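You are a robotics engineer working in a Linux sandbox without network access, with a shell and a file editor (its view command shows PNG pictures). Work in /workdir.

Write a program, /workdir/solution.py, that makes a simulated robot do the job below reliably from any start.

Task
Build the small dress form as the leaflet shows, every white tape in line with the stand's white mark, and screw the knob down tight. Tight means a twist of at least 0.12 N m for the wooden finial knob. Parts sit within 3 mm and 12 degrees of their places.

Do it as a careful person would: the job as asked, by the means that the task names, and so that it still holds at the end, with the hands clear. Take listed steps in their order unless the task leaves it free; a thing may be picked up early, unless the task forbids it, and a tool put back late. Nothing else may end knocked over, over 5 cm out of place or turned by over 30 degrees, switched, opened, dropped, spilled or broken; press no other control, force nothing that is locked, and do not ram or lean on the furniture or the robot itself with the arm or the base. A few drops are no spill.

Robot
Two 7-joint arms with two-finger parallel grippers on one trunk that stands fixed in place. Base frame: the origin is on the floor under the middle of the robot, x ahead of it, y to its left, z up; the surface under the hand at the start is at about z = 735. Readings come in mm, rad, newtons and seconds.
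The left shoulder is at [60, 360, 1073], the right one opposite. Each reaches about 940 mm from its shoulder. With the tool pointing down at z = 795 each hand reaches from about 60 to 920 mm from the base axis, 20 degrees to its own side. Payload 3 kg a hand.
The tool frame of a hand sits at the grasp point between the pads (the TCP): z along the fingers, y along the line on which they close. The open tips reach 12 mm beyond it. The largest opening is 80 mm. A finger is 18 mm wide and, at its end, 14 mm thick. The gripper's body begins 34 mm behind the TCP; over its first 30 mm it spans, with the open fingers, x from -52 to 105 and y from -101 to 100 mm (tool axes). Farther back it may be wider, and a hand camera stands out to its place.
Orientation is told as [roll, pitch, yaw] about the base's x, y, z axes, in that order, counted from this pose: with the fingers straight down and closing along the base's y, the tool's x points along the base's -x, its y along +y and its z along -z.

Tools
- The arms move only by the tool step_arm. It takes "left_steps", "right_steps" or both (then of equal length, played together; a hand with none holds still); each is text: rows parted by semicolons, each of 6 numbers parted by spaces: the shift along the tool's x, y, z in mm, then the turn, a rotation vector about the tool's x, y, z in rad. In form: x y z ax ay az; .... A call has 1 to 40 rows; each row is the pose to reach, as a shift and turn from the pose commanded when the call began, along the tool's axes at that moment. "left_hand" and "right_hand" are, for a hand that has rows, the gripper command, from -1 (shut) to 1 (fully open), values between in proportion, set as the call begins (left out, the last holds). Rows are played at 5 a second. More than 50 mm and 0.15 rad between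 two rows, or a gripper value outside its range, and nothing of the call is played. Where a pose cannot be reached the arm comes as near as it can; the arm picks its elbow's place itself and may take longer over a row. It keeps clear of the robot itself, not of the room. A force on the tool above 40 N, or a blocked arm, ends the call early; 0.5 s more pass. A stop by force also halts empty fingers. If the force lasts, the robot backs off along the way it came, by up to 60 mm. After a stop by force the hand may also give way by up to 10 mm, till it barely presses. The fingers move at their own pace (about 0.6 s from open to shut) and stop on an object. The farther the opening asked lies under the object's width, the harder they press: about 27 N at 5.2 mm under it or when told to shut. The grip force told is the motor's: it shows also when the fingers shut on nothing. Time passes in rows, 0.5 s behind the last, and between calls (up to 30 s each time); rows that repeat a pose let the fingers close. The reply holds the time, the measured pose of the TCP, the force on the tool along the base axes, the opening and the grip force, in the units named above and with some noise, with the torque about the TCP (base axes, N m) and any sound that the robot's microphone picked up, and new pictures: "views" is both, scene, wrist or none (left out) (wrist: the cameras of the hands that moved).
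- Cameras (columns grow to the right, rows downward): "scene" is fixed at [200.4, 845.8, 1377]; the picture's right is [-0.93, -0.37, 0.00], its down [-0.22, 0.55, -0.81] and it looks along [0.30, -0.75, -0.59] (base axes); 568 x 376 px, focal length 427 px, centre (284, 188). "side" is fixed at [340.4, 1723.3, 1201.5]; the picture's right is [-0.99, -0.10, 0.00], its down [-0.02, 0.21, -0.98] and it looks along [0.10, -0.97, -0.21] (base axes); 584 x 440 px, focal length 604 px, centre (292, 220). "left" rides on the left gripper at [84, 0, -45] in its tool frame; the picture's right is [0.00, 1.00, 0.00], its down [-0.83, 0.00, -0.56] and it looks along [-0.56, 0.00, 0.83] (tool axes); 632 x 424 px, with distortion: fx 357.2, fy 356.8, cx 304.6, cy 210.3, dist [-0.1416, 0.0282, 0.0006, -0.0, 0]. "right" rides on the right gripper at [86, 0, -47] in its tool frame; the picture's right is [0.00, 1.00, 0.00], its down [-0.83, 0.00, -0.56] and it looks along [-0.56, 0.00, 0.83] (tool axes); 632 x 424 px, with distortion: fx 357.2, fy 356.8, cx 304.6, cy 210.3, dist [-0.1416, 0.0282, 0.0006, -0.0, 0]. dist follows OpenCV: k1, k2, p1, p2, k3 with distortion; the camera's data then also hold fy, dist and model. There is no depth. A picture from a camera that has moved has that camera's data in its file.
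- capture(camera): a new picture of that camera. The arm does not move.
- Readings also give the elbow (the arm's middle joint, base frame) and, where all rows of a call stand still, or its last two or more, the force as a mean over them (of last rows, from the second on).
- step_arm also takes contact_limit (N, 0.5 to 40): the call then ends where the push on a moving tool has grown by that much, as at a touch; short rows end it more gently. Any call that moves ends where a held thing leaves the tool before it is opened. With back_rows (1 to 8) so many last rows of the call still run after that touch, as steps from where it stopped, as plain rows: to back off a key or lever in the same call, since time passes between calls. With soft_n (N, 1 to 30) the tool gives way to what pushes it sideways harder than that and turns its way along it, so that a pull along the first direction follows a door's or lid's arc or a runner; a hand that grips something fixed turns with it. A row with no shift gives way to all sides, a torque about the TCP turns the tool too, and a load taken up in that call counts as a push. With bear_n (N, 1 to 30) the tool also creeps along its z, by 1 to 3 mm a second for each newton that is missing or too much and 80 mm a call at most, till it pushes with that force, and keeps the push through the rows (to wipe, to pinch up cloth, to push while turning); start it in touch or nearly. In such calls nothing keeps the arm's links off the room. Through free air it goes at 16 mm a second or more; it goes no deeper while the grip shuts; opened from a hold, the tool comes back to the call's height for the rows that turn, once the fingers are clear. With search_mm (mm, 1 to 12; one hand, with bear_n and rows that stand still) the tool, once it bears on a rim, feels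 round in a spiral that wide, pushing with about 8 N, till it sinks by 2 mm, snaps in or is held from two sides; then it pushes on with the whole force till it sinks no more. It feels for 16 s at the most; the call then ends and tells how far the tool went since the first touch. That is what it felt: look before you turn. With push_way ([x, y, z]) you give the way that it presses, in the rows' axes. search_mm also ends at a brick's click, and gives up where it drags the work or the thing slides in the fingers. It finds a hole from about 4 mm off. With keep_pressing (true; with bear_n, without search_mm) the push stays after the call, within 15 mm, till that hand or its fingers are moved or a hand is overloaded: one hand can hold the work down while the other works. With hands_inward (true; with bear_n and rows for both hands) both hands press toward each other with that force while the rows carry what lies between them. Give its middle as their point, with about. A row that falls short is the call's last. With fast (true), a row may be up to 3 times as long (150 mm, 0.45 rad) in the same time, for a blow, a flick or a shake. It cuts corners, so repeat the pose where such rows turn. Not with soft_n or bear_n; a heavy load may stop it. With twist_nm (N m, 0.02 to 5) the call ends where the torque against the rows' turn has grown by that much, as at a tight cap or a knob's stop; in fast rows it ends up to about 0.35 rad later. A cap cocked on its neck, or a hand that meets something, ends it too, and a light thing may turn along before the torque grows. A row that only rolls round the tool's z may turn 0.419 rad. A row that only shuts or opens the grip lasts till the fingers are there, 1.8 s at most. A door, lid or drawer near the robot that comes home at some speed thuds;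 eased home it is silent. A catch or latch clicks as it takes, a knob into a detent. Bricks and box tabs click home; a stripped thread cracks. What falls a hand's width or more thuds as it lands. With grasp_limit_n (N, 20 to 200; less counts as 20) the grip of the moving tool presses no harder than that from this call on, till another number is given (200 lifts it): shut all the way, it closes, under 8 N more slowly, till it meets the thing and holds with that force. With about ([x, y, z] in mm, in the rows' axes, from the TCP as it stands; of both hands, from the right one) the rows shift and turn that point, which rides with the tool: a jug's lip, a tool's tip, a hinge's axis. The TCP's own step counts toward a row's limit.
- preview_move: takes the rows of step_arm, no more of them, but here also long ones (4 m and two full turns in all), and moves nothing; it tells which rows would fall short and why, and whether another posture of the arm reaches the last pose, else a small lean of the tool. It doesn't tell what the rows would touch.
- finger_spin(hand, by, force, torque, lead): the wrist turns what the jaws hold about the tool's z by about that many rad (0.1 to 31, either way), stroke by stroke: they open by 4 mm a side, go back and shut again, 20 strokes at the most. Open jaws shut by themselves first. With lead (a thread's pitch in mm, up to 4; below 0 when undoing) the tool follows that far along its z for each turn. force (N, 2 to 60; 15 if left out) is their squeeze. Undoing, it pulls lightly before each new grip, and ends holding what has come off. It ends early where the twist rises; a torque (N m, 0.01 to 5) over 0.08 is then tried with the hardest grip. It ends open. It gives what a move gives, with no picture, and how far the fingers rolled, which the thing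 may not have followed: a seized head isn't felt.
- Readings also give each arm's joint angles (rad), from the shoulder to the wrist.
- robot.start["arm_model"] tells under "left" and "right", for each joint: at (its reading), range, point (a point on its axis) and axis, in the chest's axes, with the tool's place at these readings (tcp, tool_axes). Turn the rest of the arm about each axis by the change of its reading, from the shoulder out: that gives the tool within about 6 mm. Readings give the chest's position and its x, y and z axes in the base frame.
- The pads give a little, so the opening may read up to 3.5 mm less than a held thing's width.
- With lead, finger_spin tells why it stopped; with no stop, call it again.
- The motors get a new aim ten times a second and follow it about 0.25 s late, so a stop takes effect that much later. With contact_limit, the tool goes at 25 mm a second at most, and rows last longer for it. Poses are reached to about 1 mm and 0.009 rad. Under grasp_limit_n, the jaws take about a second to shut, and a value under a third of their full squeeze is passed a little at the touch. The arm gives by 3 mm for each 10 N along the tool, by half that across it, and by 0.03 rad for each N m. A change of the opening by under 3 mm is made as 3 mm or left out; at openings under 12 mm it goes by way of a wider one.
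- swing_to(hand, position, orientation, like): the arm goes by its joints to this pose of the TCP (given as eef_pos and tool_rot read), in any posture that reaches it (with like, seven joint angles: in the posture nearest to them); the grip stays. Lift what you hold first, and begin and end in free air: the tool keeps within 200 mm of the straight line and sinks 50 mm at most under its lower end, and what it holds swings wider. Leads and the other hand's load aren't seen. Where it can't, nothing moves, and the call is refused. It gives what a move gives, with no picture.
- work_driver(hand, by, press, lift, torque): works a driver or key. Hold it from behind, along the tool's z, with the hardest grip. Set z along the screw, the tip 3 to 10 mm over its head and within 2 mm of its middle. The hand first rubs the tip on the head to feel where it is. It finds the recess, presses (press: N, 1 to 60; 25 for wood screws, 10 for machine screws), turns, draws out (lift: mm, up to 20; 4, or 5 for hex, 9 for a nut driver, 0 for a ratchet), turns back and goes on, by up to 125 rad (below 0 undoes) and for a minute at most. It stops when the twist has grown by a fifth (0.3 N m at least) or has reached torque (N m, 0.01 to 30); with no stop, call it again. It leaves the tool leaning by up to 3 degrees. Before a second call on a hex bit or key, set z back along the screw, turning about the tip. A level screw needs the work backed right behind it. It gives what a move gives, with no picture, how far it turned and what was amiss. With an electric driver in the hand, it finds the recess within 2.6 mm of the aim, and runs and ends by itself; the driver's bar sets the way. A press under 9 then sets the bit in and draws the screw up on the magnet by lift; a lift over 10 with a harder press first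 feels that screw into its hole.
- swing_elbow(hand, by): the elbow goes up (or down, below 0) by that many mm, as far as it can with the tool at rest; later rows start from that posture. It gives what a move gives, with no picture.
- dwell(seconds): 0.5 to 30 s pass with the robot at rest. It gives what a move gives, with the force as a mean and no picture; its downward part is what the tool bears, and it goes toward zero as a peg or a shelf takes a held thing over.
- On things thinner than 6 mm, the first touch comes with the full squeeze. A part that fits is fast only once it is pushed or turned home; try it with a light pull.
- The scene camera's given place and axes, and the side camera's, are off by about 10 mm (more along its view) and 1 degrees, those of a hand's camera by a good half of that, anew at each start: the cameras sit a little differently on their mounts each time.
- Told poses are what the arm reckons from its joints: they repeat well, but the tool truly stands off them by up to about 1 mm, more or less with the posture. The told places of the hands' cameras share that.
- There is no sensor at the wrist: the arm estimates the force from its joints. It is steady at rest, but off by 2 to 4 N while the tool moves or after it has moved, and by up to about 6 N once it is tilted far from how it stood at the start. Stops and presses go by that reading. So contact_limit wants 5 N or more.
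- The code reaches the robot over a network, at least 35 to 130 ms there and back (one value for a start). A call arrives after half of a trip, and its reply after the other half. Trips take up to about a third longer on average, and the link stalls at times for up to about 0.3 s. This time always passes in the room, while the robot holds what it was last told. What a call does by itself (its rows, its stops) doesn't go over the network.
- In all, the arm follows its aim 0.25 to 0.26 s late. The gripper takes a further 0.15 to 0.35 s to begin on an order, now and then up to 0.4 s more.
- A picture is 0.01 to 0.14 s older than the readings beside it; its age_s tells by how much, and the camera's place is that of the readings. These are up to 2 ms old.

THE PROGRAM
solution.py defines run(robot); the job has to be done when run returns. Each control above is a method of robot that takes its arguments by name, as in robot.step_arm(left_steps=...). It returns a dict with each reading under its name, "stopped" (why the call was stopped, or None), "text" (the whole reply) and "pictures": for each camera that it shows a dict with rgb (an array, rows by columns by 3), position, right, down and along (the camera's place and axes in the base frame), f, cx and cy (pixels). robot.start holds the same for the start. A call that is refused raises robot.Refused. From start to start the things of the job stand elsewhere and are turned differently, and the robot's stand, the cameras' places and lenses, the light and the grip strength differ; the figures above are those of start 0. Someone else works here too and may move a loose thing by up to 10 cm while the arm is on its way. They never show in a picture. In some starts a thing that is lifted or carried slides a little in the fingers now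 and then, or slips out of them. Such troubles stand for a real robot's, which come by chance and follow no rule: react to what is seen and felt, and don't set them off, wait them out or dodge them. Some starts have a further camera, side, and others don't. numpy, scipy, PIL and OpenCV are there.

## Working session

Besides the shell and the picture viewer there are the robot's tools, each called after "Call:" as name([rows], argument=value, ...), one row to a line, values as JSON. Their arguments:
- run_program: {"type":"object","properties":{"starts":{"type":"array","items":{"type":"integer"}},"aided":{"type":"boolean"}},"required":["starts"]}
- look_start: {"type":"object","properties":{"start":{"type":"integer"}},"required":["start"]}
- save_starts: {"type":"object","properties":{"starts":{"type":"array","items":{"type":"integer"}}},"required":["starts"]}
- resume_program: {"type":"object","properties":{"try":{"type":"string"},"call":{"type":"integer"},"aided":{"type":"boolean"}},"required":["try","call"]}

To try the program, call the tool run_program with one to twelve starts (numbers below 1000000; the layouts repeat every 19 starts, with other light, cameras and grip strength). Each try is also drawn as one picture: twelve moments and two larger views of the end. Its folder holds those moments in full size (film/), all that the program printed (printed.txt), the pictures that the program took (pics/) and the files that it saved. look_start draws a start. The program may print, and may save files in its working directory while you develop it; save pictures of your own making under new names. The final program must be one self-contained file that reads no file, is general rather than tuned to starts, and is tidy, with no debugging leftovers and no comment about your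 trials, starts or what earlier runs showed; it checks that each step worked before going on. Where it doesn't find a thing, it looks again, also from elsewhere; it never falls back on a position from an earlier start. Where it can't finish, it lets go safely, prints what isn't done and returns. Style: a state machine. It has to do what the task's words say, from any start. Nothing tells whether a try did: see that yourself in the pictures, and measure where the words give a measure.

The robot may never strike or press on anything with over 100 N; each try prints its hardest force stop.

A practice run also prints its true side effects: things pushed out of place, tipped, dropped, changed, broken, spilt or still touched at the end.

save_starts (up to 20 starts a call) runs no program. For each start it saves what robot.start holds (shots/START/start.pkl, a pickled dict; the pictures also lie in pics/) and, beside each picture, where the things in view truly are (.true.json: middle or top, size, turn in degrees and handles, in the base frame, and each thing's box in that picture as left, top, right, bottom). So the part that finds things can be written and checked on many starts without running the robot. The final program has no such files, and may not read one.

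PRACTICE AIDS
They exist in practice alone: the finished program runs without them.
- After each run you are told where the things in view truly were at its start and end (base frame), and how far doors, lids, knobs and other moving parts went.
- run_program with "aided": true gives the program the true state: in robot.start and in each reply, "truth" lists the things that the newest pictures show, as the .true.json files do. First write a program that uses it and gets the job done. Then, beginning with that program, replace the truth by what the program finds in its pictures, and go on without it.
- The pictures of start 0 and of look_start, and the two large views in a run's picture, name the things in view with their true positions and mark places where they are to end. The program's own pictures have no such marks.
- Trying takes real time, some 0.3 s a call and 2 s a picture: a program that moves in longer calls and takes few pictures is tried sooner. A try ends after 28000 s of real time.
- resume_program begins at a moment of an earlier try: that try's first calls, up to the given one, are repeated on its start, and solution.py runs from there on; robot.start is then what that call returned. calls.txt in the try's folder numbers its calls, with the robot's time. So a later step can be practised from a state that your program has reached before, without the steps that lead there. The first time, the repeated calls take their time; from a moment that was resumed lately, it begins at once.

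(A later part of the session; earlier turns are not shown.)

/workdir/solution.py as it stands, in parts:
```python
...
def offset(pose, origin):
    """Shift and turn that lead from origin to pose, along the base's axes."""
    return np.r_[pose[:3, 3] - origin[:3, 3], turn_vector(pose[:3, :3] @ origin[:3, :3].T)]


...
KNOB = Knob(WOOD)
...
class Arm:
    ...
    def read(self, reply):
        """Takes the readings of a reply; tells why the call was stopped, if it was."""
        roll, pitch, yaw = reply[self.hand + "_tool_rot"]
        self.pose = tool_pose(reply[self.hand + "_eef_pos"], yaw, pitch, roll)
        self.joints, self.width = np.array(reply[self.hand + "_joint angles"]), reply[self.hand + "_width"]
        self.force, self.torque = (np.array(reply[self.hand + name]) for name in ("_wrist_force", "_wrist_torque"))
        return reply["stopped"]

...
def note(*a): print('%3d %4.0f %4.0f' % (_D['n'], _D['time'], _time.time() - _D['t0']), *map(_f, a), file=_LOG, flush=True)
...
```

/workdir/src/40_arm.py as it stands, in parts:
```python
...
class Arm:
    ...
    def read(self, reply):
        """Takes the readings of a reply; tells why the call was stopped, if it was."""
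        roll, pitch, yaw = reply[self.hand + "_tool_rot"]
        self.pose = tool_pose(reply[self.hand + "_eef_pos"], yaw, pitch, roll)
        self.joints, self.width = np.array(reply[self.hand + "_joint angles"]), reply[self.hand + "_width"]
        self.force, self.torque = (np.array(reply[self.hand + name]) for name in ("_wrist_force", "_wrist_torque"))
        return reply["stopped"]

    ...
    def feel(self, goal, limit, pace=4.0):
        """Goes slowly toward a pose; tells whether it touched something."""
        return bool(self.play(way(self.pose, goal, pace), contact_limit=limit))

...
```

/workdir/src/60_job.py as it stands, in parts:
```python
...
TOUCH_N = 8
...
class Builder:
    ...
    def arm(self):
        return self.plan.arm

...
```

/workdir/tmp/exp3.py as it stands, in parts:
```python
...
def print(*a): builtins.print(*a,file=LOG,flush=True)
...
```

```bash
cd /workdir && sed -n 1,290p src/60_job.py
```

```text
# ---------------------------------------------------------------- the job

class State(Enum):
    LOOK_ROUND = auto()
    CALIBRATE = auto()
    TAKE_STOCK = auto()
    PLAN_NEXT = auto()
    APPROACH = auto()
    GRASP = auto()
    SET_ASIDE = auto()
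    ALIGN = auto()
    THREAD = auto()
    INSPECT = auto()
    STEADY_FORM = auto()
    SCREW = auto()
    TIGHTEN = auto()
    RELEASE = auto()
    RECOVER = auto()
    GIVE_UP = auto()
    DONE = auto()


# Places of the left camera (x, y, yaw, pitch, roll); those of later rounds count from the board's middle.
ROUNDS = [[(420, 90, 0, 24, 0), (600, 90, 0, 24, 0), (600, 320, 0, 24, 10), (420, 320, 0, 24, 10)],
          [(-90, 130, -60, 24, 0), (130, 150, -110, 24, 0), (130, 420, -30, 24, 0), (-40, 450, 0, 24, 0)],
          [(-60, 20, 0, 40, 0), (160, 20, -20, 20, 0), (160, 300, 20, 20, 0), (0, 300, 20, 40, 0)]]
TRIES_A_PART = 7
# What is added to the leaflet's outline, which is itself drawn wide; the narrow berths are for cornered parts.
LEAFLET_BERTHS = (8, -2, -12)
TOUCH_N = 8
# How far below the rod's tip a part's foot is led, and how far it has to get before it is let go.
THREAD_DEPTH = {CAP: (14.0, 8.0), KNOB: (6.0, 2.3)}
KNOB_OPENING = KNOB.size[0] + 12
SINK_A_STROKE = 0.8 * STROKE / (2 * np.pi)
FELT_GIVE, TIGHT_NM = 1.6, 0.12
STAND_FROM_ABOVE = np.array([30, 30, 0.2, 0.002, 0.002, 0.04])
STAND_FROM_THE_SIDE = np.array([0.7, 0.7, 3, 0.005, 0.005, 0.01])
AIMS_ASIDE = np.array([(0, 0, 0), (0, 0, 0), (1.0, 1.2, 0), (-1.0, -1.2, 0), (-1.5, 1.0, 0), (1.5, -1.0, 0)])


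class Builder:
    """The state machine: each state is the method of its name, which returns the next state."""

    def __init__(self, robot):
        self.arms, self.refused = [Arm(robot, "left"), Arm(robot, "right")], robot.Refused
        self.board = self.stand = self.plan = self.held = None
        self.subject, self.holder, self.knob = ORDER[0], None, None
        self.leaflet = np.empty((0, 3))
        self.views, self.round = [], 0
        self.loose, self.stacked = {}, []
        self.within_reach, self.failed, self.tries = set(), [], Counter()
        self.touches, self.trouble = 0, ""

    def run(self, state=State.LOOK_ROUND):
        while state is not State.DONE:
            snapshot(self, state)  #dbg
            try:
                state = getattr(self, state.name.lower())()
            except (Setback, self.refused) as error:
                state = self.another_try(str(error), State.RECOVER)

    def another_try(self, trouble, state):
        """Counts a try for the part in hand; leads to the state as long as it has tries left."""
        print(f"{self.subject.name}: {trouble}")
        self.trouble = trouble
        self.tries[self.subject] += 1
        return state if self.tries[self.subject] < TRIES_A_PART else State.GIVE_UP

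    @property
    def due(self):
        """The part whose turn it is."""
        return ORDER[len(self.stacked)]

    @property
    def arm(self):
        return self.plan.arm

    def surroundings(self, arm, without=(), stacked=None, berth=LEAFLET_BERTHS[0]):
        """What is in an arm's way, leaving out some loose parts."""
        obstacles = [balls(self.leaflet, berth)]
        for other in self.arms:
            obstacles.append(balls(other.chain.shoulder + np.outer(np.arange(-300, 61, 60), UP), 65))
            if other is not arm:
                obstacles.append(other.chain.bulk(other.joints))
        if self.stand:
            load = [shape.points[::3] + SEAT[shape] * UP for shape in (self.stacked if stacked is None else stacked)]
            obstacles.append(balls(apply(self.stand.pose, np.concatenate([self.stand.shape.points[::2], *load])), 2))
            obstacles.append(balls(apply(self.stand.pose, np.outer(np.arange(20, ROD_TOP - 8, 6), UP)), 10))
        obstacles += [balls(thing.hull[::3], 1) for shape, thing in self.loose.items() if shape not in without]
        return Surroundings(self.board, obstacles)

    def look(self, arm):
        """A picture in which what the arm holds is left out."""
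        view = arm.look()
        if self.held and arm is self.arm:
            view.hide(apply(arm.pose, self.held.hull), 6)
        return view

    # ------------------------------------------------------------ finding out where things are

    def look_round(self):
        if self.round == len(ROUNDS):
            self.trouble = f"the {self.due.name if self.stand else 'stand'} is nowhere to be seen"
            return State.GIVE_UP
        for arm in self.arms:
            arm.park()
        for arm in self.arms:
            x0, y0 = self.board[:2, 3] if self.round else (0, 0)
            for x, y, *angles in ROUNDS[self.round]:
                pose = arm.vantage(x0 + x, y0 + arm.side * y, *angles)
                if self.round == 0 or self.surroundings(arm).rehearse(arm, [[pose]], 80) < np.inf:
                    arm.travel(pose)
                    self.views.append(self.look(arm))
            arm.park()
        self.round += 1
        return State.TAKE_STOCK if all(arm.camera.calibrated for arm in self.arms) else State.CALIBRATE

    def calibrate(self):
        """Finds how the cameras really sit, with more pictures from all round the stand."""
        for arm in self.arms:
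            arm.camera.balance_on([view for view in self.views if view.camera is arm.camera])
        self.board = find_board(self.views)
        self.stand = find_bare_stand(self.views, self.search_area())
        if not self.stand:
            return State.LOOK_ROUND
        self.choose_rests()
        for arm in self.arms:
            for yaw in (10, -80, -170):
                arm.travel(tool_pose([*self.stand.pose[:2, 3], TIP_Z + 35], arm.side * yaw * DEGREE))
                self.views.append(arm.look())
            arm.park()
            own = [view for view in self.views if view.camera is arm.camera]
            resolve(agree(sightings_in(own, [self.stand.shape, *ORDER], self.search_area())), [arm.camera])
            arm.camera.calibrated = True
            note(arm.hand, offset(arm.camera.correction, np.eye(4)) * [1, 1, 1, 57.3, 57.3, 57.3])  #dbg
        self.board = find_board(self.views)
        return State.TAKE_STOCK

    def search_area(self):
        """The cells of GRID in which parts may lie; it widens from round to round."""
        area = beyond(self.board, GRID) < 70 * self.round
        if len(self.leaflet):
            foot = self.leaflet[self.leaflet[:, 2] == TABLE_Z]
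            area &= GRID[..., 0] < np.interp(GRID[..., 1], foot[:, 1], foot[:, 0] + 50, np.inf, np.inf)
        return area

    def choose_rests(self):
        """Lets the arms wait well to the sides of the stand."""
        y = self.stand.pose[1, 3]
        self.arms[0].rest_y = max(y + 380, 480)
        self.arms[1].rest_y = max(min(y - 380, -450), self.board[1, 3] - BOARD_SIZE[1] / 2 - 10)
        for arm in self.arms:
            arm.park()

    def take_stock(self):
        if len(self.stacked) < 2:
            stand = find_bare_stand(self.views, self.search_area())
        else:
            stand = find_loaded_stand(self.views, self.search_area(), Stand(self.stacked), self.stand.pose)
        if not stand:
            return State.LOOK_ROUND
        note('stand', against(stand))  #dbg
        self.stand = Thing(Stand(self.stacked), stand.pose)
        if not self.held and self.due_is_on(self.views):
            return self.count_as_on()
        for view, body in itertools.product(self.views, self.stand.shape.bodies):
            view.hide(self.stand.place(body))
        wanted = [shape for shape in ORDER[len(self.stacked):] if not (self.held and shape is self.held.shape)]
        self.loose = resolve(agree(sightings_in(self.views, wanted, self.search_area())))
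        self.loose = {shape: downhill(thing) for shape, thing in self.loose.items()}
        for thing in self.loose.values(): note(' ', against(thing))  #dbg
        if not len(self.leaflet):
            self.leaflet = find_leaflet(self.views, self.board, self.loose.values())
        missing = [shape for shape in wanted if shape not in self.loose]
        if self.due in missing or (missing and self.round < 2):
            return State.LOOK_ROUND
        self.within_reach.clear()
        self.choose_rests()
        if self.held:
            return State.ALIGN if self.plan.direct and self.tries[self.subject] % 3 else State.SET_ASIDE
        return State.PLAN_NEXT

    # ------------------------------------------------------------ taking a part

    def plan_for(self, shape, direct, berth=LEAFLET_BERTHS[0]):
        """A direct plan reckons with things as they will be at the part's turn, the other kind as they are."""
        before = ORDER[:ORDER.index(shape)] if direct else self.stacked
        around = {arm: self.surroundings(arm, [shape, *before], before, berth) for arm in self.arms}
        return plan_pick(self.loose[shape], self.stand, around, direct, self.failed)

    def plans(self):
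        """Plans for the next move, or None for those that fail, in the order in which they are wanted."""
        for shape in ORDER[len(self.stacked) + 1:]:
            if shape in self.loose and shape not in self.within_reach:
                self.within_reach.add(shape)
                if not self.plan_for(shape, True):
                    yield from (self.plan_for(shape, False, berth) for berth in LEAFLET_BERTHS)
        yield self.plan_for(self.due, True)
        yield from (self.plan_for(self.due, False, berth) for berth in LEAFLET_BERTHS)
        place = self.loose[self.due].pose
        for neighbour in sorted(self.loose.values(), key=lambda thing: apart(thing.pose, place))[1:]:
            if apart(neighbour.pose, place) < 110:
                yield self.plan_for(neighbour.shape, False)

    def plan_next(self):
        """Parts that couldn't go straight onto the rod are moved aside early, while the rod is still bare."""
        self.subject = self.due
        if self.due not in self.loose:
            return State.RECOVER
        plan = next(filter(None, self.plans()), None)
        if not plan:
            raise Setback("there is no room to take it")
        self.plan, self.subject = plan, plan.shape
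        note('plan', plan.arm.hand, plan.shape.name, plan.direct, plan.opening, angles(self.loose[plan.shape].pose @ plan.grip))  #dbg
        return State.APPROACH

    def grasp_pose(self):
        return clear_of_table(self.loose[self.plan.shape], self.plan.grip, self.plan.opening,
                              self.surroundings(self.arm))[0]

    def find_again(self, reach):
        """Checks in a new picture that the planned part lies where it did, and measures its place."""
        shape, view = self.plan.shape, self.arm.look()
        thing = refit(self.loose[shape], view, reach)
        note('seen', against(thing), 'merit', merit(thing, [view]), keep(view, [thing]))  #dbg
        step = offset(thing.pose, self.loose[shape].pose)
        if merit(thing, [view]) < 0.45 or norm(step[:2]) > 1.5 * reach:
            raise Setback("it isn't where it was")
        if shape.taped and tape_contrast(turned(thing, np.pi), view) > tape_contrast(thing, view) + 0.25:
            raise Setback("its tape is on the other side")
        self.loose[shape] = thing

    def approach(self):
        arm, pose = self.arm, self.grasp_pose()
        self.failed.append((arm, pose))
        arm.travel(shifted(pose, 60 * UP), opening=self.plan.opening)
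        self.find_again(6)
        pose = self.grasp_pose()
        arm.move(shifted(pose, 32 * UP))
        if arm.feel(pose, TOUCH_N) and arm.pose[2, 3] > pose[2, 3] + 3:
            raise Setback("a finger touched something on the way down")
        return State.GRASP

    def grasp(self):
        arm, shape = self.arm, self.plan.shape
        view = arm.look().bare(arm.pose)
        thing = Thing(shape, inverse(arm.pose) @ self.loose[shape].pose, np.array([5, 5, 1, 0.02, 0.02, 0.1]))
        fit([(thing, view)], 3)
        note('between', thing.support, offset(thing.pose, thing.expected), keep(view, [thing]))  #dbg
        if thing.support < 0.3:
            raise Setback("it isn't between the fingers")
        arm.shut()
        self.held = thing
        note('width', arm.width, arm.force)  #dbg
        self.check_grip()
        del self.loose[shape]
        arm.rise()
        self.check_grip()
        self.failed.pop()
        return State.ALIGN if self.plan.direct else State.SET_ASIDE

    def is_holding(self):
        return self.arm.width > 0.4 * self.held.shape.size.min()

    def check_grip(self):
        if not self.is_holding():
            self.held = None
            raise Setback("it is not in the fingers")

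    def measure_held(self):
        """Finds how the part sits in the fingers; returns the picture, with the part left out, or None."""
        self.check_grip()
        view = self.arm.look()
        local = view.bare(self.arm.pose)
        thing = find_in_hand(self.held.shape, self.held.pose, local, self.arm.width)
        note('held', against(thing, self.arm.pose), 'slid', offset(thing.pose, self.held.pose), self.arm.width, keep(local, [thing]))  #dbg
        if thing.support < max(0.28, 0.46 - 0.06 * self.tries[thing.shape]):
            return None
        self.held = thing
        view.hide(apply(self.arm.pose, thing.hull), 4)
        return view

    def let_go(self, rise):
        """Opens the fingers clear of the part and takes the hand up."""
        self.arm.set_fingers(np.ptp(apply(self.held.pose, self.held.shape.points)[:, 1]) + 12, rows=5)
        self.held = None
        self.arm.move(shifted(self.arm.pose, rise * UP))

    def put_down(self):
        """Lowers the held part onto a roomy spot of the board until it is felt to stand."""
```

```bash
cd /workdir && sed -n 290,530p src/60_job.py; cat build.py; cat debug_part.py
```

```text
        """Lowers the held part onto a roomy spot of the board until it is felt to stand."""
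        arm, shape = self.arm, self.held.shape
        pose = plan_set_down(arm, self.held, self.surroundings(arm), self.tries[shape])
        if pose is None:
            raise Setback("there is no room to set it down")
        arm.travel(shifted(pose, 20 * UP))
        self.check_grip()
        hand_low = apply(pose, hand_corners(arm.width))[:, 2].min()
        arm.feel(shifted(pose, (BOARD_Z - 3 - hand_low) * UP), TOUCH_N, pace=2.5)
        place = arm.pose @ self.held.pose
        self.loose[shape] = Thing(shape, upright([*place[:2, 3], BOARD_Z], yaw_of(place)), FLAT)
        self.let_go(60)

    def set_aside(self):
        """Moves the held part to where it is easy to take."""
        self.put_down()
        self.find_again(10)
        self.arm.park()
        return self.another_try("it was set aside to be taken anew", State.PLAN_NEXT)

    # ------------------------------------------------------------ putting a part on the rod

    def measure_stand(self, view, spread=STAND_FROM_ABOVE):
        """Checks that the stand is where it was, and measures its place; the hips hide its mark later on."""
        stand = Thing(Stand(self.stacked), upright([*self.stand.pose[:2, 3], BOARD_Z], yaw_of(self.stand.pose)), spread)
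        fit([(stand, view)], 6)
        note('stand', against(stand), 'mark', tape_contrast(stand, view), keep(view, [stand]))  #dbg
        if stand.support < 0.5 or (self.due in SLICES[:3] and tape_contrast(stand, view) < 0.3):
            raise Setback("the stand isn't where it was")
        self.stand = stand

    def aim(self, gap):
        return over_rod(self.arm, self.held.shape, inverse(self.held.pose), self.stand, gap)

    def align(self):
        """Brings the hole over the rod, measuring both in the same picture."""
        self.arm.travel(self.aim(18))
        for _ in range(4):
            view = self.measure_held()
            if not view or tilt_of(self.aim(0) @ frame(axes=TOOL_DOWN)) > 20 * DEGREE:
                return State.SET_ASIDE
            self.measure_stand(view)
            miss = offset(self.aim(0), self.arm.pose)
            note('miss', miss)  #dbg
            if norm(miss[:2]) < 3 and norm(miss[3:]) < 3 * DEGREE:
                return State.THREAD
            self.arm.move(self.aim(14), pace=10)
        raise Setback("the hole doesn't stay over the rod")

    def thread(self):
        """Lowers the part until the rod is through it, and lets it slide down."""
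        arm, shape = self.arm, self.held.shape
        aside = self.stand.pose[:3, :3] @ AIMS_ASIDE[self.touches % len(AIMS_ASIDE)]
        arm.move(shifted(self.aim(5), aside), pace=10)
        depth, enough = THREAD_DEPTH.get(shape, (20.0, 8.0))
        goal = shifted(self.aim(-depth), aside)
        touched = arm.feel(goal, TOUCH_N, pace=2 if shape is KNOB else 3)
        note('thread', touched, offset(arm.pose, goal), arm.force)  #dbg
        view = arm.look().bare(arm.pose)
        still = fit_in_hand(shape, self.held.pose, view, arm.width, STEADY, ignored=[DARK])
        note('still', against(still, arm.pose), offset(still.pose, self.held.pose), 'depth', TIP_Z - (arm.pose @ still.pose)[2, 3], keep(view, [still]))  #dbg
        if still.support > 0.5 * self.held.support and (arm.pose @ still.pose)[2, 3] < TIP_Z - enough:
            self.let_go(TRAVEL_Z - arm.pose[2, 3])
            return State.INSPECT
        self.touches += 1
        if self.touches % len(AIMS_ASIDE) == 0:
            raise Setback("it doesn't go onto the rod")
        return State.ALIGN

    def due_is_on(self, views):
        """Whether the views show the due part in its place; the knob may still be at the top of its thread."""
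        shape = self.due
        seat = self.stand.pose @ frame((SEAT[shape] + 3 * (shape is KNOB)) * UP)
        views = [view for view in views if in_sight(view, seat[:3, 3])]
        if not views:
            return False
        thing = Thing(shape, seat, np.array([0.7, 0.7, 10, 0.02, 0.02, 0.2]))
        fit([(thing, view) for view in views], 4)
        miss = offset(thing.pose, seat)
        note('seat', shape.name, miss, 'merit', merit(thing, views), keep(views[0], [thing]))  #dbg
        return (merit(thing, views) > 0.4 and norm(miss[:3]) < 6.5
                and (not shape.taped or abs(miss[5]) < 12 * DEGREE))

    def count_as_on(self):
        print(f"{self.due.name}: on the stand")
        self.touches = 0
        if self.due is KNOB:
            return State.STEADY_FORM
        self.stacked.append(self.due)
        return State.PLAN_NEXT

    def inspect(self):
        view = self.arm.look()
        self.arm.park()
        if not self.due_is_on([view]):
            raise Setback("it doesn't show in its place")
        return self.count_as_on()

    # ------------------------------------------------------------ screwing the knob down

    def steady_form(self):
        """Takes the form by its waist, so that it doesn't turn along with the knob."""
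        hold = plan_hold(self.stand, {arm: self.surroundings(arm, stacked=ORDER) for arm in self.arms}, self.failed)
        if not hold:
            raise Setback("there is no room to hold the form")
        arm, (high, beside, waist) = hold.arm, way_to_waist(self.stand.pose @ hold.grip)
        note('hold', arm.hand, waist[:3, 2], hold.grip[:3, 2])  #dbg
        self.failed.append((arm, waist))
        arm.travel(high, opening=80)
        arm.move(beside)
        self.measure_stand(arm.look(), STAND_FROM_THE_SIDE)
        _, beside, waist = way_to_waist(self.stand.pose @ hold.grip)
        arm.move(beside)
        self.holder = arm
        arm.move(waist, pace=10)
        arm.shut(FULL_GRIP_N)
        note('waist', arm.width, arm.force, arm.torque * 100)  #dbg
        if arm.width < 15:
            raise Setback("the form isn't between the fingers")
        self.knob = Thing(KNOB, self.stand.pose @ frame((SEAT[KNOB] + 4) * UP))
        self.turner.travel(over_knob(self.turner, self.knob.pose, -STROKE / 2, 25), opening=KNOB_OPENING)
        return State.SCREW

    @property
    def turner(self):
        return next(arm for arm in self.arms if arm is not self.holder)

    def measure_knob(self):
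        """Looks at the knob from two sides and puts the open fingers round it; tells its height over its seat."""
        arm, views = self.turner, []
        for yaw in (-STROKE / 2, STROKE / 2):
            arm.move(over_knob(arm, self.knob.pose, yaw, 25))
            views.append(arm.look())
        knob = Thing(KNOB, self.knob.pose, np.array([5, 5, 5, 0.01, 0.01, 0.01]))
        fit([(knob, view) for view in views], 5)
        note('knob', against(knob), 'merit', merit(knob, views), 'gap', knob.pose[2, 3] - BOARD_Z - SEAT[KNOB], keep(views[0], [knob]))  #dbg
        check = Thing(KNOB, knob.pose, knob.spread)
        fit([(check, views[-1])], 2)
        note('check', merit(check, views[-1:]))  #dbg
        if merit(check, views[-1:]) < 0.4:
            raise Setback("it doesn't show on top of the form")
        self.knob = knob
        arm.move(over_knob(arm, knob.pose, STROKE / 2, 0), pace=8)
        return knob.pose[2, 3] - BOARD_Z - SEAT[KNOB]

    def stroke(self, angle=STROKE, **options):
        """Turns the knob by a stroke of the wrist and goes back open; tells whether the stroke was cut short."""
        arm, start = self.turner, self.turner.pose
        arm.set_fingers(0, rows=4, grasp_limit_n=FULL_GRIP_N)
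        if arm.width < 0.7 * KNOB.size[0]:
            raise Setback("it is not between the fingers")
        stopped = arm.roll(angle, **options)
        note('stroke', bool(stopped), arm.torque[2], arm.width, arm.force)  #dbg
        arm.set_fingers(KNOB_OPENING, rows=4)
        arm.roll(offset(inverse(arm.pose) @ start, np.eye(4))[5])
        if stopped and "torque" not in stopped:
            raise Setback(stopped)
        return bool(stopped)

    def screw(self):
        """Runs the knob down until it is near the cap."""
        for _ in range(int((self.measure_knob() - 1.5) / SINK_A_STROKE)):
            self.stroke()
        return State.TIGHTEN

    def tighten(self):
        """Turns on till the felt is squeezed and the fingers slip; then two slow turns must meet a hard twist."""
        gap = self.measure_knob()
        if gap > 3.5:
            raise Setback("it doesn't go down")
        for strokes in (int((gap + FELT_GIVE) / SINK_A_STROKE), 2, 2, 2):
            for _ in range(strokes):
                self.stroke()
            if all(self.stroke(30 * DEGREE, twist_nm=1.7 * TIGHT_NM) for _ in range(2)):
                print("knob: tight")
                return State.RELEASE
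        raise Setback("it doesn't get tight")

    def release(self):
        """Takes both hands away and checks that the form stands complete."""
        arm = self.turner
        self.clear_hands()
        arm.travel(aloft(over_knob(arm, self.knob.pose, 0, 0)))
        view = arm.look()
        arm.park()
        self.measure_stand(view)
        if not self.due_is_on([view]):
            raise Setback("it doesn't show in its place")
        print("The dress form is built.")
        return State.DONE

    # ------------------------------------------------------------ when something goes wrong

    def clear_hands(self):
        """Takes the hands up; one at the form's waist backs out when the other has left."""
        if self.holder:
            self.turner.set_fingers(KNOB_OPENING, rows=4)
            self.holder.set_fingers(80, rows=6)
        for arm in self.arms:
            if arm is not self.holder:
                arm.rise()
        if self.holder:
            self.turner.park()
            arm, self.holder = self.holder, None
            high, beside, _ = way_to_waist(arm.pose)
            arm.move(beside, pace=15)
            arm.move(high)
            arm.park()
        if self.held:
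            self.arm.shut()
            self.held = self.held if self.is_holding() else None

    def recover(self):
        """Takes the hands up and starts looking anew."""
        self.clear_hands()
        for arm in self.arms:
            if not (self.held and arm is self.arm):
                arm.set_fingers(80)
        self.views, self.round = [], 0
        return State.LOOK_ROUND

    def give_up(self):
        """Sets down what is held, takes the hands away and tells what isn't done."""
        try:
            self.clear_hands()
            if self.held:
                self.put_down()
            for arm in self.arms:
                arm.park()
        except (Setback, self.refused) as error:
            print(f"Couldn't take the hands away: {error}.")
        print(f"Not done, as {self.trouble}. Not in place: "
              + ", ".join(shape.name for shape in ORDER[len(self.stacked):]))
        return State.DONE


def run(robot):
    Builder(robot).run()
import glob,sys,re
code=''.join(open(f).read() for f in sorted(glob.glob('/workdir/src/*.py')))
if 'final' in sys.argv: code=''.join(l for l in code.splitlines(True) if not l.rstrip().endswith('#dbg'))
else: code+=open('/workdir/debug_part.py').read()
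for extra in sys.argv[1:]:
    if extra.endswith('.pkl'):
        import pickle,os; d=pickle.load(open(extra,'rb')); k=re.search(r'start(\d+)',extra)[1]; d['start']=pickle.load(open(sorted(glob.glob(f'/workdir/runs/*_start{k}/start.pkl'))[-1],'rb')); d['start'].pop('pictures',0)
        if os.environ.get('STATE'): d['state']=os.environ['STATE']
        code+='\nRESUME=pickle.loads(%r)\n'%pickle.dumps(d)
    if extra.endswith('.py'): code+='\n'+open(extra).read()
open('/workdir/solution.py','w').write(code); compile(code,'solution.py','exec'); print(len(code.splitlines()),'lines')


# ---- development only
import pickle, time as _time
_LOG = open('log.txt', 'w'); _D = dict(truth={}, n=0, time=0, t0=_time.time())
_TN = {'column': 'turned column', 'neck': 'cream felt neck', 'neck cap': 'brass neck cap', 'knob': 'wooden finial knob', 'stand': 'iron dress form stand'}
def _f(a):
    if isinstance(a, np.ndarray):
        if a.shape == (6,): a = a * [1, 1, 1, 57.3, 57.3, 57.3] if np.abs(a[3:]).max() < 3.2 and not _D.get('raw') else a
        return '[' + ' '.join('%.1f' % v for v in a.ravel()) + ']'
    return '%.2f' % a if isinstance(a, (float, np.floating)) else str(a)
def note(*a): print('%3d %4.0f %4.0f' % (_D['n'], _D['time'], _time.time() - _D['t0']), *map(_f, a), file=_LOG, flush=True)
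def angles(pose): return np.r_[pose[:3, 3], Rotation.from_matrix(pose[:3, :3] @ TOOL_DOWN).as_euler('xyz')]
def against(thing, origin=np.eye(4)):
    n = thing.shape.name; t = _D['truth'].get(_TN.get(n, n.replace(' slice', ' felt slice'))); pose = origin @ thing.pose
    m = apply(pose, thing.shape.middle); s = '%s %s yaw %.0f tilt %.0f s%.2f' % (n, _f(m), yaw_of(pose) / DEGREE, tilt_of(pose) / DEGREE, thing.support)
    if t: s += ' ERR %s %s T%s' % (_f((m - t['centre'])[:2 if n == 'stand' else 3]), '%.1f' % (wrap(yaw_of(pose) - t['yaw'] * DEGREE) / DEGREE) if thing.shape.tape is not None else '', t['tilt'])
    return s
def keep(view, things):
    im = cv2.resize(view.rgb, None, fx=2, fy=2, interpolation=cv2.INTER_CUBIC)[..., ::-1].copy()
    for thing in things:
        for m in thing.matches:
            if m.view is view:
                for p, w, e in zip(view.project(thing.place(m.points)), m.weights, misses(m)):
                    cv2.circle(im, tuple(np.round((p * 2 + .5) * 16).astype(int)), 24, (0, 255, 0) if w > .3 and abs(e) < 1.3 else (0, 0, 255), -1, cv2.LINE_AA, 4)
    name = 'k%03d_%s.jpg' % (_D['n'], things[0].shape.name.replace(' ', '') if things else ''); cv2.imwrite(name, im[::-1, ::-1]); return name
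class _Spy:
    def __init__(self, robot): self.robot, self.start, self.Refused = robot, robot.start, robot.Refused; self.take(robot.start); self.calls = open('texts.txt', 'w')
    def take(self, reply):
        _D['time'] = reply.get('time', _D['time'])
        for t in reply.get('truth', []): _D['truth'][t['name']] = t
    def __getattr__(self, name):
        def call(**kw):
            reply = getattr(self.robot, name)(**kw); _D['n'] += 1; self.take(reply)
            print(_D['n'], name, {k: (v if len(str(v)) < 80 else '%d rows, last %s' % (v.count(';') + 1, v.split(';')[-1]) if isinstance(v, str) else '..') for k, v in kw.items()}, '\n', reply['text'][:1500], file=self.calls, flush=True)
            heard = [l for l in reply['text'].split('\n') if 'heard' in l or 'short' in l]
            if reply.get('stopped') or heard: note('   !', name, reply.get('stopped'), heard)
            if name == 'capture':
                pickle.dump(dict(picture=reply['pictures'][kw['camera']], hand=kw['camera'], truth=reply.get('truth'), last=_D.get('last'), cams=[(a.camera.correction, a.camera.balance) for a in _D['b'].arms]), open('p%03d.pkl' % _D['n'], 'wb'))
            elif 'left_eef_pos' in reply or 'right_eef_pos' in reply: _D['last'] = {k: v for k, v in reply.items() if k not in ('pictures', 'text', 'truth')}
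            return reply
        return call
_SH = {s.name: s for s in ORDER}
def snapshot(b, state):
    note(state.name)
    th = lambda t: t and (t.shape.name, t.pose, t.support)
    p = b.plan
    pickle.dump(dict(last=_D.get('last'), n=_D['n'], state=state.name, board=b.board, stand=th(b.stand), held=th(b.held), leaflet=b.leaflet, loose=[th(t) for t in b.loose.values()], stacked=len(b.stacked), holder=b.holder and b.holder.hand, knob=th(b.knob),
                     reach=[s.name for s in b.within_reach], plan=p and (p.arm.hand, p.shape.name, *p[2:]), arms=[(a.camera.correction, a.camera.balance, a.camera.calibrated, a.rest_y) for a in b.arms]), open('s%03d.pkl' % _D['n'], 'wb'))
def restore(b, d):
    b.board, b.leaflet, b.stacked = d['board'], d['leaflet'], ORDER[:d['stacked']]
    def th(e):
        if not e: return None
        t = Thing(_SH.get(e[0]) or Stand(b.stacked), e[1], FLAT); t.support = e[2]; return t
    b.stand, b.held, b.loose, b.within_reach = th(d['stand']), th(d['held']), {_SH[e[0]]: th(e) for e in d['loose']}, {_SH[n] for n in d['reach']}
    for a, e in zip(b.arms, d['arms']): a.camera.correction, a.camera.balance, a.camera.calibrated, a.rest_y = e
    b.holder, b.knob = d.get('holder') and b.arms[d['holder'] == 'right'], th(d.get('knob'))
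    p = d['plan']; b.plan = p and Plan(b.arms[p[0] == 'right'], _SH[p[1]], *p[2:])
    b.subject = b.plan.shape if b.plan else b.due
    return State[d['state']]
RESUME = None
def run(robot):
    if RESUME: robot.start.setdefault('arm_model', RESUME['start']['arm_model']); [robot.start.setdefault(k, v) for k, v in RESUME['last'].items()]
    else: pickle.dump({k: v for k, v in robot.start.items() if k != 'pictures'}, open('start.pkl', 'wb'))
    b = _D['b'] = Builder(_Spy(robot))
    try:
        if RESUME:
            _D['n'] = RESUME['n']; _D['last'] = RESUME['last']
            for a in b.arms: a.chain = Chain(RESUME['start'], a.hand)
            state = restore(b, RESUME)
            experiment(b) if 'experiment' in globals() else b.run(state)
        else: b.run()
    finally: note('end')
```

```bash
cd /workdir && cat runs/031_start36/printed.txt; grep -n -B14 -A14 'passed its limit' runs/031_start36/log.txt | cut -c1-330; awk '/^23[5-9] |^24[01] /{p=1} /^242 /{p=0} p' runs/031_start36/texts.txt | cut -c1-260 | grep -v '^right' | head -120
```

```text
green slice: it was set aside to be taken anew
column: on the stand
purple slice: on the stand
blue slice: on the stand
teal slice: on the stand
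green slice: on the stand
yellow slice: on the stand
orange slice: on the stand
red slice: on the stand
pink slice: on the stand
neck: on the stand
neck cap: on the stand
knob: on the stand
knob: tight
The dress form is built.
225-223  402  441 miss [-0.5 0.5 -17.9 -0.2 0.3 0.8]
226-223  402  441 THREAD
227-225  405  446 thread False [-0.1 -0.7 0.1 -0.1 0.1 0.2] [-0.9 -1.4 4.5]
228-226  405  446 still pink slice [400.9 206.5 988.1] yaw -178 tilt 0 s0.97 ERR [0.9 -1.5 0.1] -0.2 T2 [-0.1 -0.5 -0.0 0.2 -0.2 0.7] depth 19.93 k226_pinkslice.jpg
229-228  409  450 INSPECT
230-230  412  453 swing 0.03 [-0.1 0.2 0.4 -0.2 -0.1 0.1]
231-230  412  453 seat pink slice [-0.2 -0.2 0.5 0.1 -0.0 0.0] merit 0.79 k230_pinkslice.jpg
232-230  412  453 PLAN_NEXT
233-230  412  453 plan left neck True 38.00 [415.8 -4.7 754.6 -0.0 0.0 -120.0]
234-230  412  453 APPROACH
235-231  416  455 swing 0.06 [0.1 0.0 0.0 0.1 0.2 0.2]
236-233  418  457 seen neck [416.7 -4.0 749.0] yaw 0 tilt 0 s0.95 ERR [0.7 -1.0 0.0]  T0 merit 0.95 k233_neck.jpg
237-235  421  459 GRASP
238-236  421  460 between 0.95 [0.6 0.1 -0.5 -0.1 -0.0 0.0] k236_neck.jpg
239:237  423  461    ! step_arm stopped in row 3 (left hand): the force on the tool passed its limit at 40 N (the readings are from after the stop); the commanded pose is now the measured one []
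240-237  423  461 width 21.00 [0.2 0.5 5.2]
241-238  425  463 ALIGN
242-239  428  465 swing 0.00 [0.1 -1.0 0.5 -0.2 0.1 -0.2]
243-241  429  467 held neck [400.8 205.1 1023.1] yaw 41 tilt 2 s0.52 ERR [-0.2 0.1 1.1]  T9 slid [0.1 -0.7 -0.1 -2.2 -0.2 -0.0] 21.00 k241_neck.jpg
244-241  429  467 stand stand [401.6 206.1 750.1] yaw -178 tilt 0 s0.86 ERR [0.6 -0.9] 0.3 T0 mark 0.73 k241_stand.jpg
245-241  429  467 miss [1.1 1.0 -18.1 -0.4 2.4 -0.3]
246-241  429  467 THREAD
247-243  433  471 thread False [-0.4 0.8 -0.1 -0.0 -0.0 -0.1] [-0.5 -0.2 3.0]
248-244  433  472 still neck [401.5 206.4 985.3] yaw 40 tilt 1 s0.62 ERR [-0.5 -0.6 1.3]  T6 [-0.5 0.3 -0.4 -1.4 -0.0 -0.0] depth 19.74 k244_neck.jpg
249-246  437  477 INSPECT
250-248  439  479 swing 0.03 [0.1 0.6 -0.3 -0.1 -0.1 -0.0]
251-248  439  480 seat neck [0.0 0.1 0.6 0.0 -0.1 0.0] merit 0.93 k248_neck.jpg
252-248  439  480 PLAN_NEXT
253-248  439  480 plan right neck cap True 44.00 [343.5 -21.4 754.2 0.0 21.7 178.3]
235 step_arm {'left_steps': '8 rows, last  -0.08925 -0.57880 31.55773 0.00001 0.00499 0.00339', 'contact_limit': 8} 
 time: 421.1
left_eef_pos: [416.0, -4.4, 755.0]
left_tool_rot: [0.003, 0.002, -2.1]
left_wrist_force: [0.3, 1.0, 3.3]
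left_wrist_torque: [-0.08, 0.09, 0.04]
left_width: 38.1
left_gripper_force: 0.1
left_joint angles: [0.794, 0.525, 0.002, 2.32, -0.016, 0.291, -1.29]
left_elbow: [220.7, 196.1, 1305.0]
left joints allow a turn about the tool's z of: [3.142, -4.189]
chest position: [0.0, -0.1, 1073.1]
chest axes: [[1.0, 0.0, 0.0], [0.0, 1.0, 0.0], [0.0, 0.0, 1.0]]
236 capture {'camera': 'left'} 
 taken
237 step_arm {'left_steps': '8 rows, last  0.00000 0.00000 0.00000 0.00000 0.00000 0.00000', 'grasp_limit_n': 20, 'left_hand': -1.0} 
 time: 422.9
left_eef_pos: [416.8, -4.6, 756.7]
left_tool_rot: [0.004, 0.002, -2.101]
left_wrist_force: [0.2, 0.5, 5.2]
left_mean force: [-0.11, 1.48, 5.26]
left_wrist_torque: [0.05, 0.07, 0.01]
left_width: 21.0
left_gripper_force: 17.9
left_joint angles: [0.792, 0.522, 0.002, 2.32, -0.016, 0.297, -1.292]
left_elbow: [220.8, 196.8, 1306.2]
left joints allow a turn about the tool's z of: [3.142, -4.189]
chest position: [0.0, -0.2, 1073.1]
chest axes: [[1.0, 0.0, 0.0], [0.0, 1.0, 0.0001], [0.0, -0.0001, 1.0]]
stops so far: 1, the hardest at 40 N
stopped in row 3 (left hand): the force on the tool passed its limit at 40 N (the readings are from after the stop); the commanded pose is now the measured one
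238 step_arm {'left_steps': '9 rows, last  0.66660 1.33319 -333.29667 0.00000 0.00000 0.00000'} 
 time: 425.4
left_eef_pos: [415.9, -4.1, 1089.6]
left_tool_rot: [0.005, 0.002, -2.099]
left_wrist_force: [0.3, 0.2, 1.7]
left_wrist_torque: [0.14, -0.02, 0.09]
left_width: 21.0
left_gripper_force: 18.4
left_joint angles: [0.74, -0.131, 0.056, 2.173, 0.005, 1.096, -1.307]
left_elbow: [86.8, 329.2, 1396.9]
left joints allow a turn about the tool's z of: [2.269, -3.316]
chest position: [0.0, -0.1, 1073.1]
chest axes: [[1.0, 0.0, 0.0], [0.0, 1.0, 0.0], [0.0, 0.0, 1.0]]
stops so far: 1, the hardest at 40 N
239 swing_to {'hand': 'left', 'position': [400.97967241669335, 203.80357089629825, 1090.0], 'orientation': [0.0018421402934500897, 0.0026825836741526388, -1.396260930745545], 'like': '..'} 
 time: 427.6
left_eef_pos: [401.1, 202.8, 1090.5]
left_tool_rot: [0.0, 0.0, -1.4]
left_wrist_force: [0.0, 0.7, 1.6]
left_wrist_torque: [0.01, 0.05, 0.05]
left_width: 21.0
left_gripper_force: 17.9
left_joint angles: [0.433, -0.55, 0.0, 2.559, 0.0, 1.133, -0.967]
left_elbow: [-26.1, 399.9, 1385.0]
chest position: [0.0, -0.0, 1073.1]
chest axes: [[1.0, 0.0, 0.0], [0.0, 1.0, -0.0001], [0.0, 0.0001, 1.0]]
stops so far: 1, the hardest at 40 N
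240 step_arm {'left_steps': '3 rows, last  1.00942 0.05200 61.99744 -0.00184 0.00269 -0.00374'} 
 time: 428.7
left_eef_pos: [401.5, 203.8, 1028.5]
left_tool_rot: [0.007, 0.005, -1.391]
left_wrist_force: [0.3, 0.2, 2.8]
left_wrist_torque: [0.03, 0.05, 0.16]
left_width: 21.0
left_gripper_force: 18.3
left_joint angles: [0.428, -0.483, 0.003, 2.674, -0.007, 0.948, -0.955]
left_elbow: [-6.9, 390.1, 1390.9]
left joints allow a turn about the tool's z of: [3.491, -3.84]
chest position: [0.1, -0.1, 1073.1]
chest axes: [[1.0, 0.0, -0.0001], [0.0, 1.0, 0.0], [0.0001, 0.0, 1.0]]
stops so far: 1, the hardest at 40 N
241 capture {'camera': 'left'} 
 taken
```

```bash
cd /workdir && grep -H 'passed its limit' runs/0[23]*/log.txt | cut -c1-200; ls runs | wc -l; grep -h -A1 'width' runs/03[01]*/log.txt | grep ' width ' | awk '{print $NF}' | tr -d ']' | sort -n | tail -8; grep -h ' width ' runs/03[01]*/log.txt | wc -l
```

```text
runs/025_start14/log.txt:706 1292 1328    ! step_arm stopped in row 1 (left hand): the force on the tool passed its limit at 40 N (the readings are from after the stop); the commanded pose is now the 
runs/025_start7/log.txt:456  851 1709    ! step_arm stopped in row 8 (right hand): the force on the tool passed its limit at 40 N (the readings are from after the stop) (hand on the other arm); the co
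runs/031_start36/log.txt:237  423  461    ! step_arm stopped in row 3 (left hand): the force on the tool passed its limit at 40 N (the readings are from after the stop); the commanded pose is now the 
79
4.2
4.6
4.6
4.8
4.9
5.2
5.7
5.9
208
```

```bash
cd /workdir && ls runs/031_start36 | head -30; ls runs/031_start36/pics | sed -n 1,5p; ls runs/031_start36/k23* runs/031_start36/k24*
```

```text
calls.txt
film
film.png
k050_column.jpg
k055_greenslice.jpg
k058_greenslice.jpg
k066_greenslice.jpg
k071_column.jpg
k074_column.jpg
k079_column.jpg
k079_stand.jpg
k082_column.jpg
k086_column.jpg
k089_purpleslice.jpg
k092_purpleslice.jpg
k097_purpleslice.jpg
k097_stand.jpg
k100_purpleslice.jpg
k104_purpleslice.jpg
k107_blueslice.jpg
k110_blueslice.jpg
k115_blueslice.jpg
k115_stand.jpg
k118_blueslice.jpg
k122_blueslice.jpg
k125_tealslice.jpg
k128_tealslice.jpg
k133_stand.jpg
k133_tealslice.jpg
k136_tealslice.jpg
000_left.json
000_left.png
000_right.json
000_right.png
000_scene.json
runs/031_start36/k230_pinkslice.jpg
runs/031_start36/k233_neck.jpg
runs/031_start36/k236_neck.jpg
runs/031_start36/k241_neck.jpg
runs/031_start36/k241_stand.jpg
runs/031_start36/k244_neck.jpg
runs/031_start36/k248_neck.jpg
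```

```bash
cd /workdir && python build.py final && awk 'length>120{print FILENAME": "FNR": "length}' solution.py; python -m pyflakes solution.py 2>&1 | head; grep -n 'dbg\|note(\|snapshot\|keep(' solution.py; cat > tmp/unused.py <<'EOF'
import ast,re,collections
src=open('/workdir/solution.py').read(); t=ast.parse(src)
names=collections.Counter(re.findall(r'[A-Za-z_][A-Za-z_0-9]*',re.sub(r'"""(.|\n)*?"""','',src)))
for n in ast.walk(t):
    if isinstance(n,(ast.FunctionDef,ast.ClassDef)) and names[n.name]<2: print('def',n.name)
    if isinstance(n,ast.Name) and isinstance(n.ctx,ast.Store) and names[n.id]<2: print('name',n.id)
    if isinstance(n,ast.Attribute) and isinstance(n.ctx,ast.Store):
        if not any(isinstance(m,ast.Attribute) and m.attr==n.attr and isinstance(m.ctx,ast.Load) for m in ast.walk(t)): print('attr',n.attr)
    if isinstance(n,ast.FunctionDef):
        st={m.id for m in ast.walk(n) if isinstance(m,ast.Name) and isinstance(m.ctx,ast.Store)}|{a.arg for a in n.args.args}
        ld={m.id for m in ast.walk(n) if isinstance(m,ast.Name) and isinstance(m.ctx,ast.Load)}
        for u in st-ld-{'_','self'}: print('local',n.name,u)
EOF
python tmp/unused.py
```

```text
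1715 lines
python3.13: No module named pyflakes
def look_round
def calibrate
def take_stock
def plan_next
def approach
def grasp
def set_aside
def align
def thread
local thread touched
def inspect
def steady_form
def screw
def tighten
def release
def recover
def give_up
attr force
attr torque
```

```bash
cd /workdir && python - <<'EOF'
p='src/60_job.py'; s=open(p).read()
s=s.replace("""        touched = arm.feel(goal, TOUCH_N, pace=2 if shape is KNOB else 3)
        note('thread', touched, offset(arm.pose, goal), arm.force)  #dbg""","""        arm.feel(goal, TOUCH_N, pace=2 if shape is KNOB else 3)
        note('thread', offset(arm.pose, goal), arm.force)  #dbg""")
open(p,'w').write(s)
p='src/40_arm.py'; s=open(p).read()
s=s.replace("""for name in ("_wrist_force", "_wrist_torque"))
""","""for name in ("_wrist_force", "_wrist_torque"))  #dbg
""")
open(p,'w').write(s)
EOF
python build.py final && python tmp/unused.py | grep -v '^def'; cp solution.py tmp/final_v1.py; grep -n '#' solution.py | grep -v -- '-----' 
```

```text
1714 lines
198:# Half length, front and back of the torso every 10 mm from the hips up; a slice is 20 mm of it.
205:# A colour is its hue and the spread of it in degrees, then the least and the greatest saturation.
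217:# The leaflet's order, and the height of each part's foot over the foot of the stand.
1229:# Places of the left camera (x, y, yaw, pitch, roll); those of later rounds count from the board's middle.
1234:# What is added to the leaflet's outline, which is itself drawn wide; the narrow berths are for cornered parts.
1237:# How far below the rod's tip a part's foot is led, and how far it has to get before it is let go.
```

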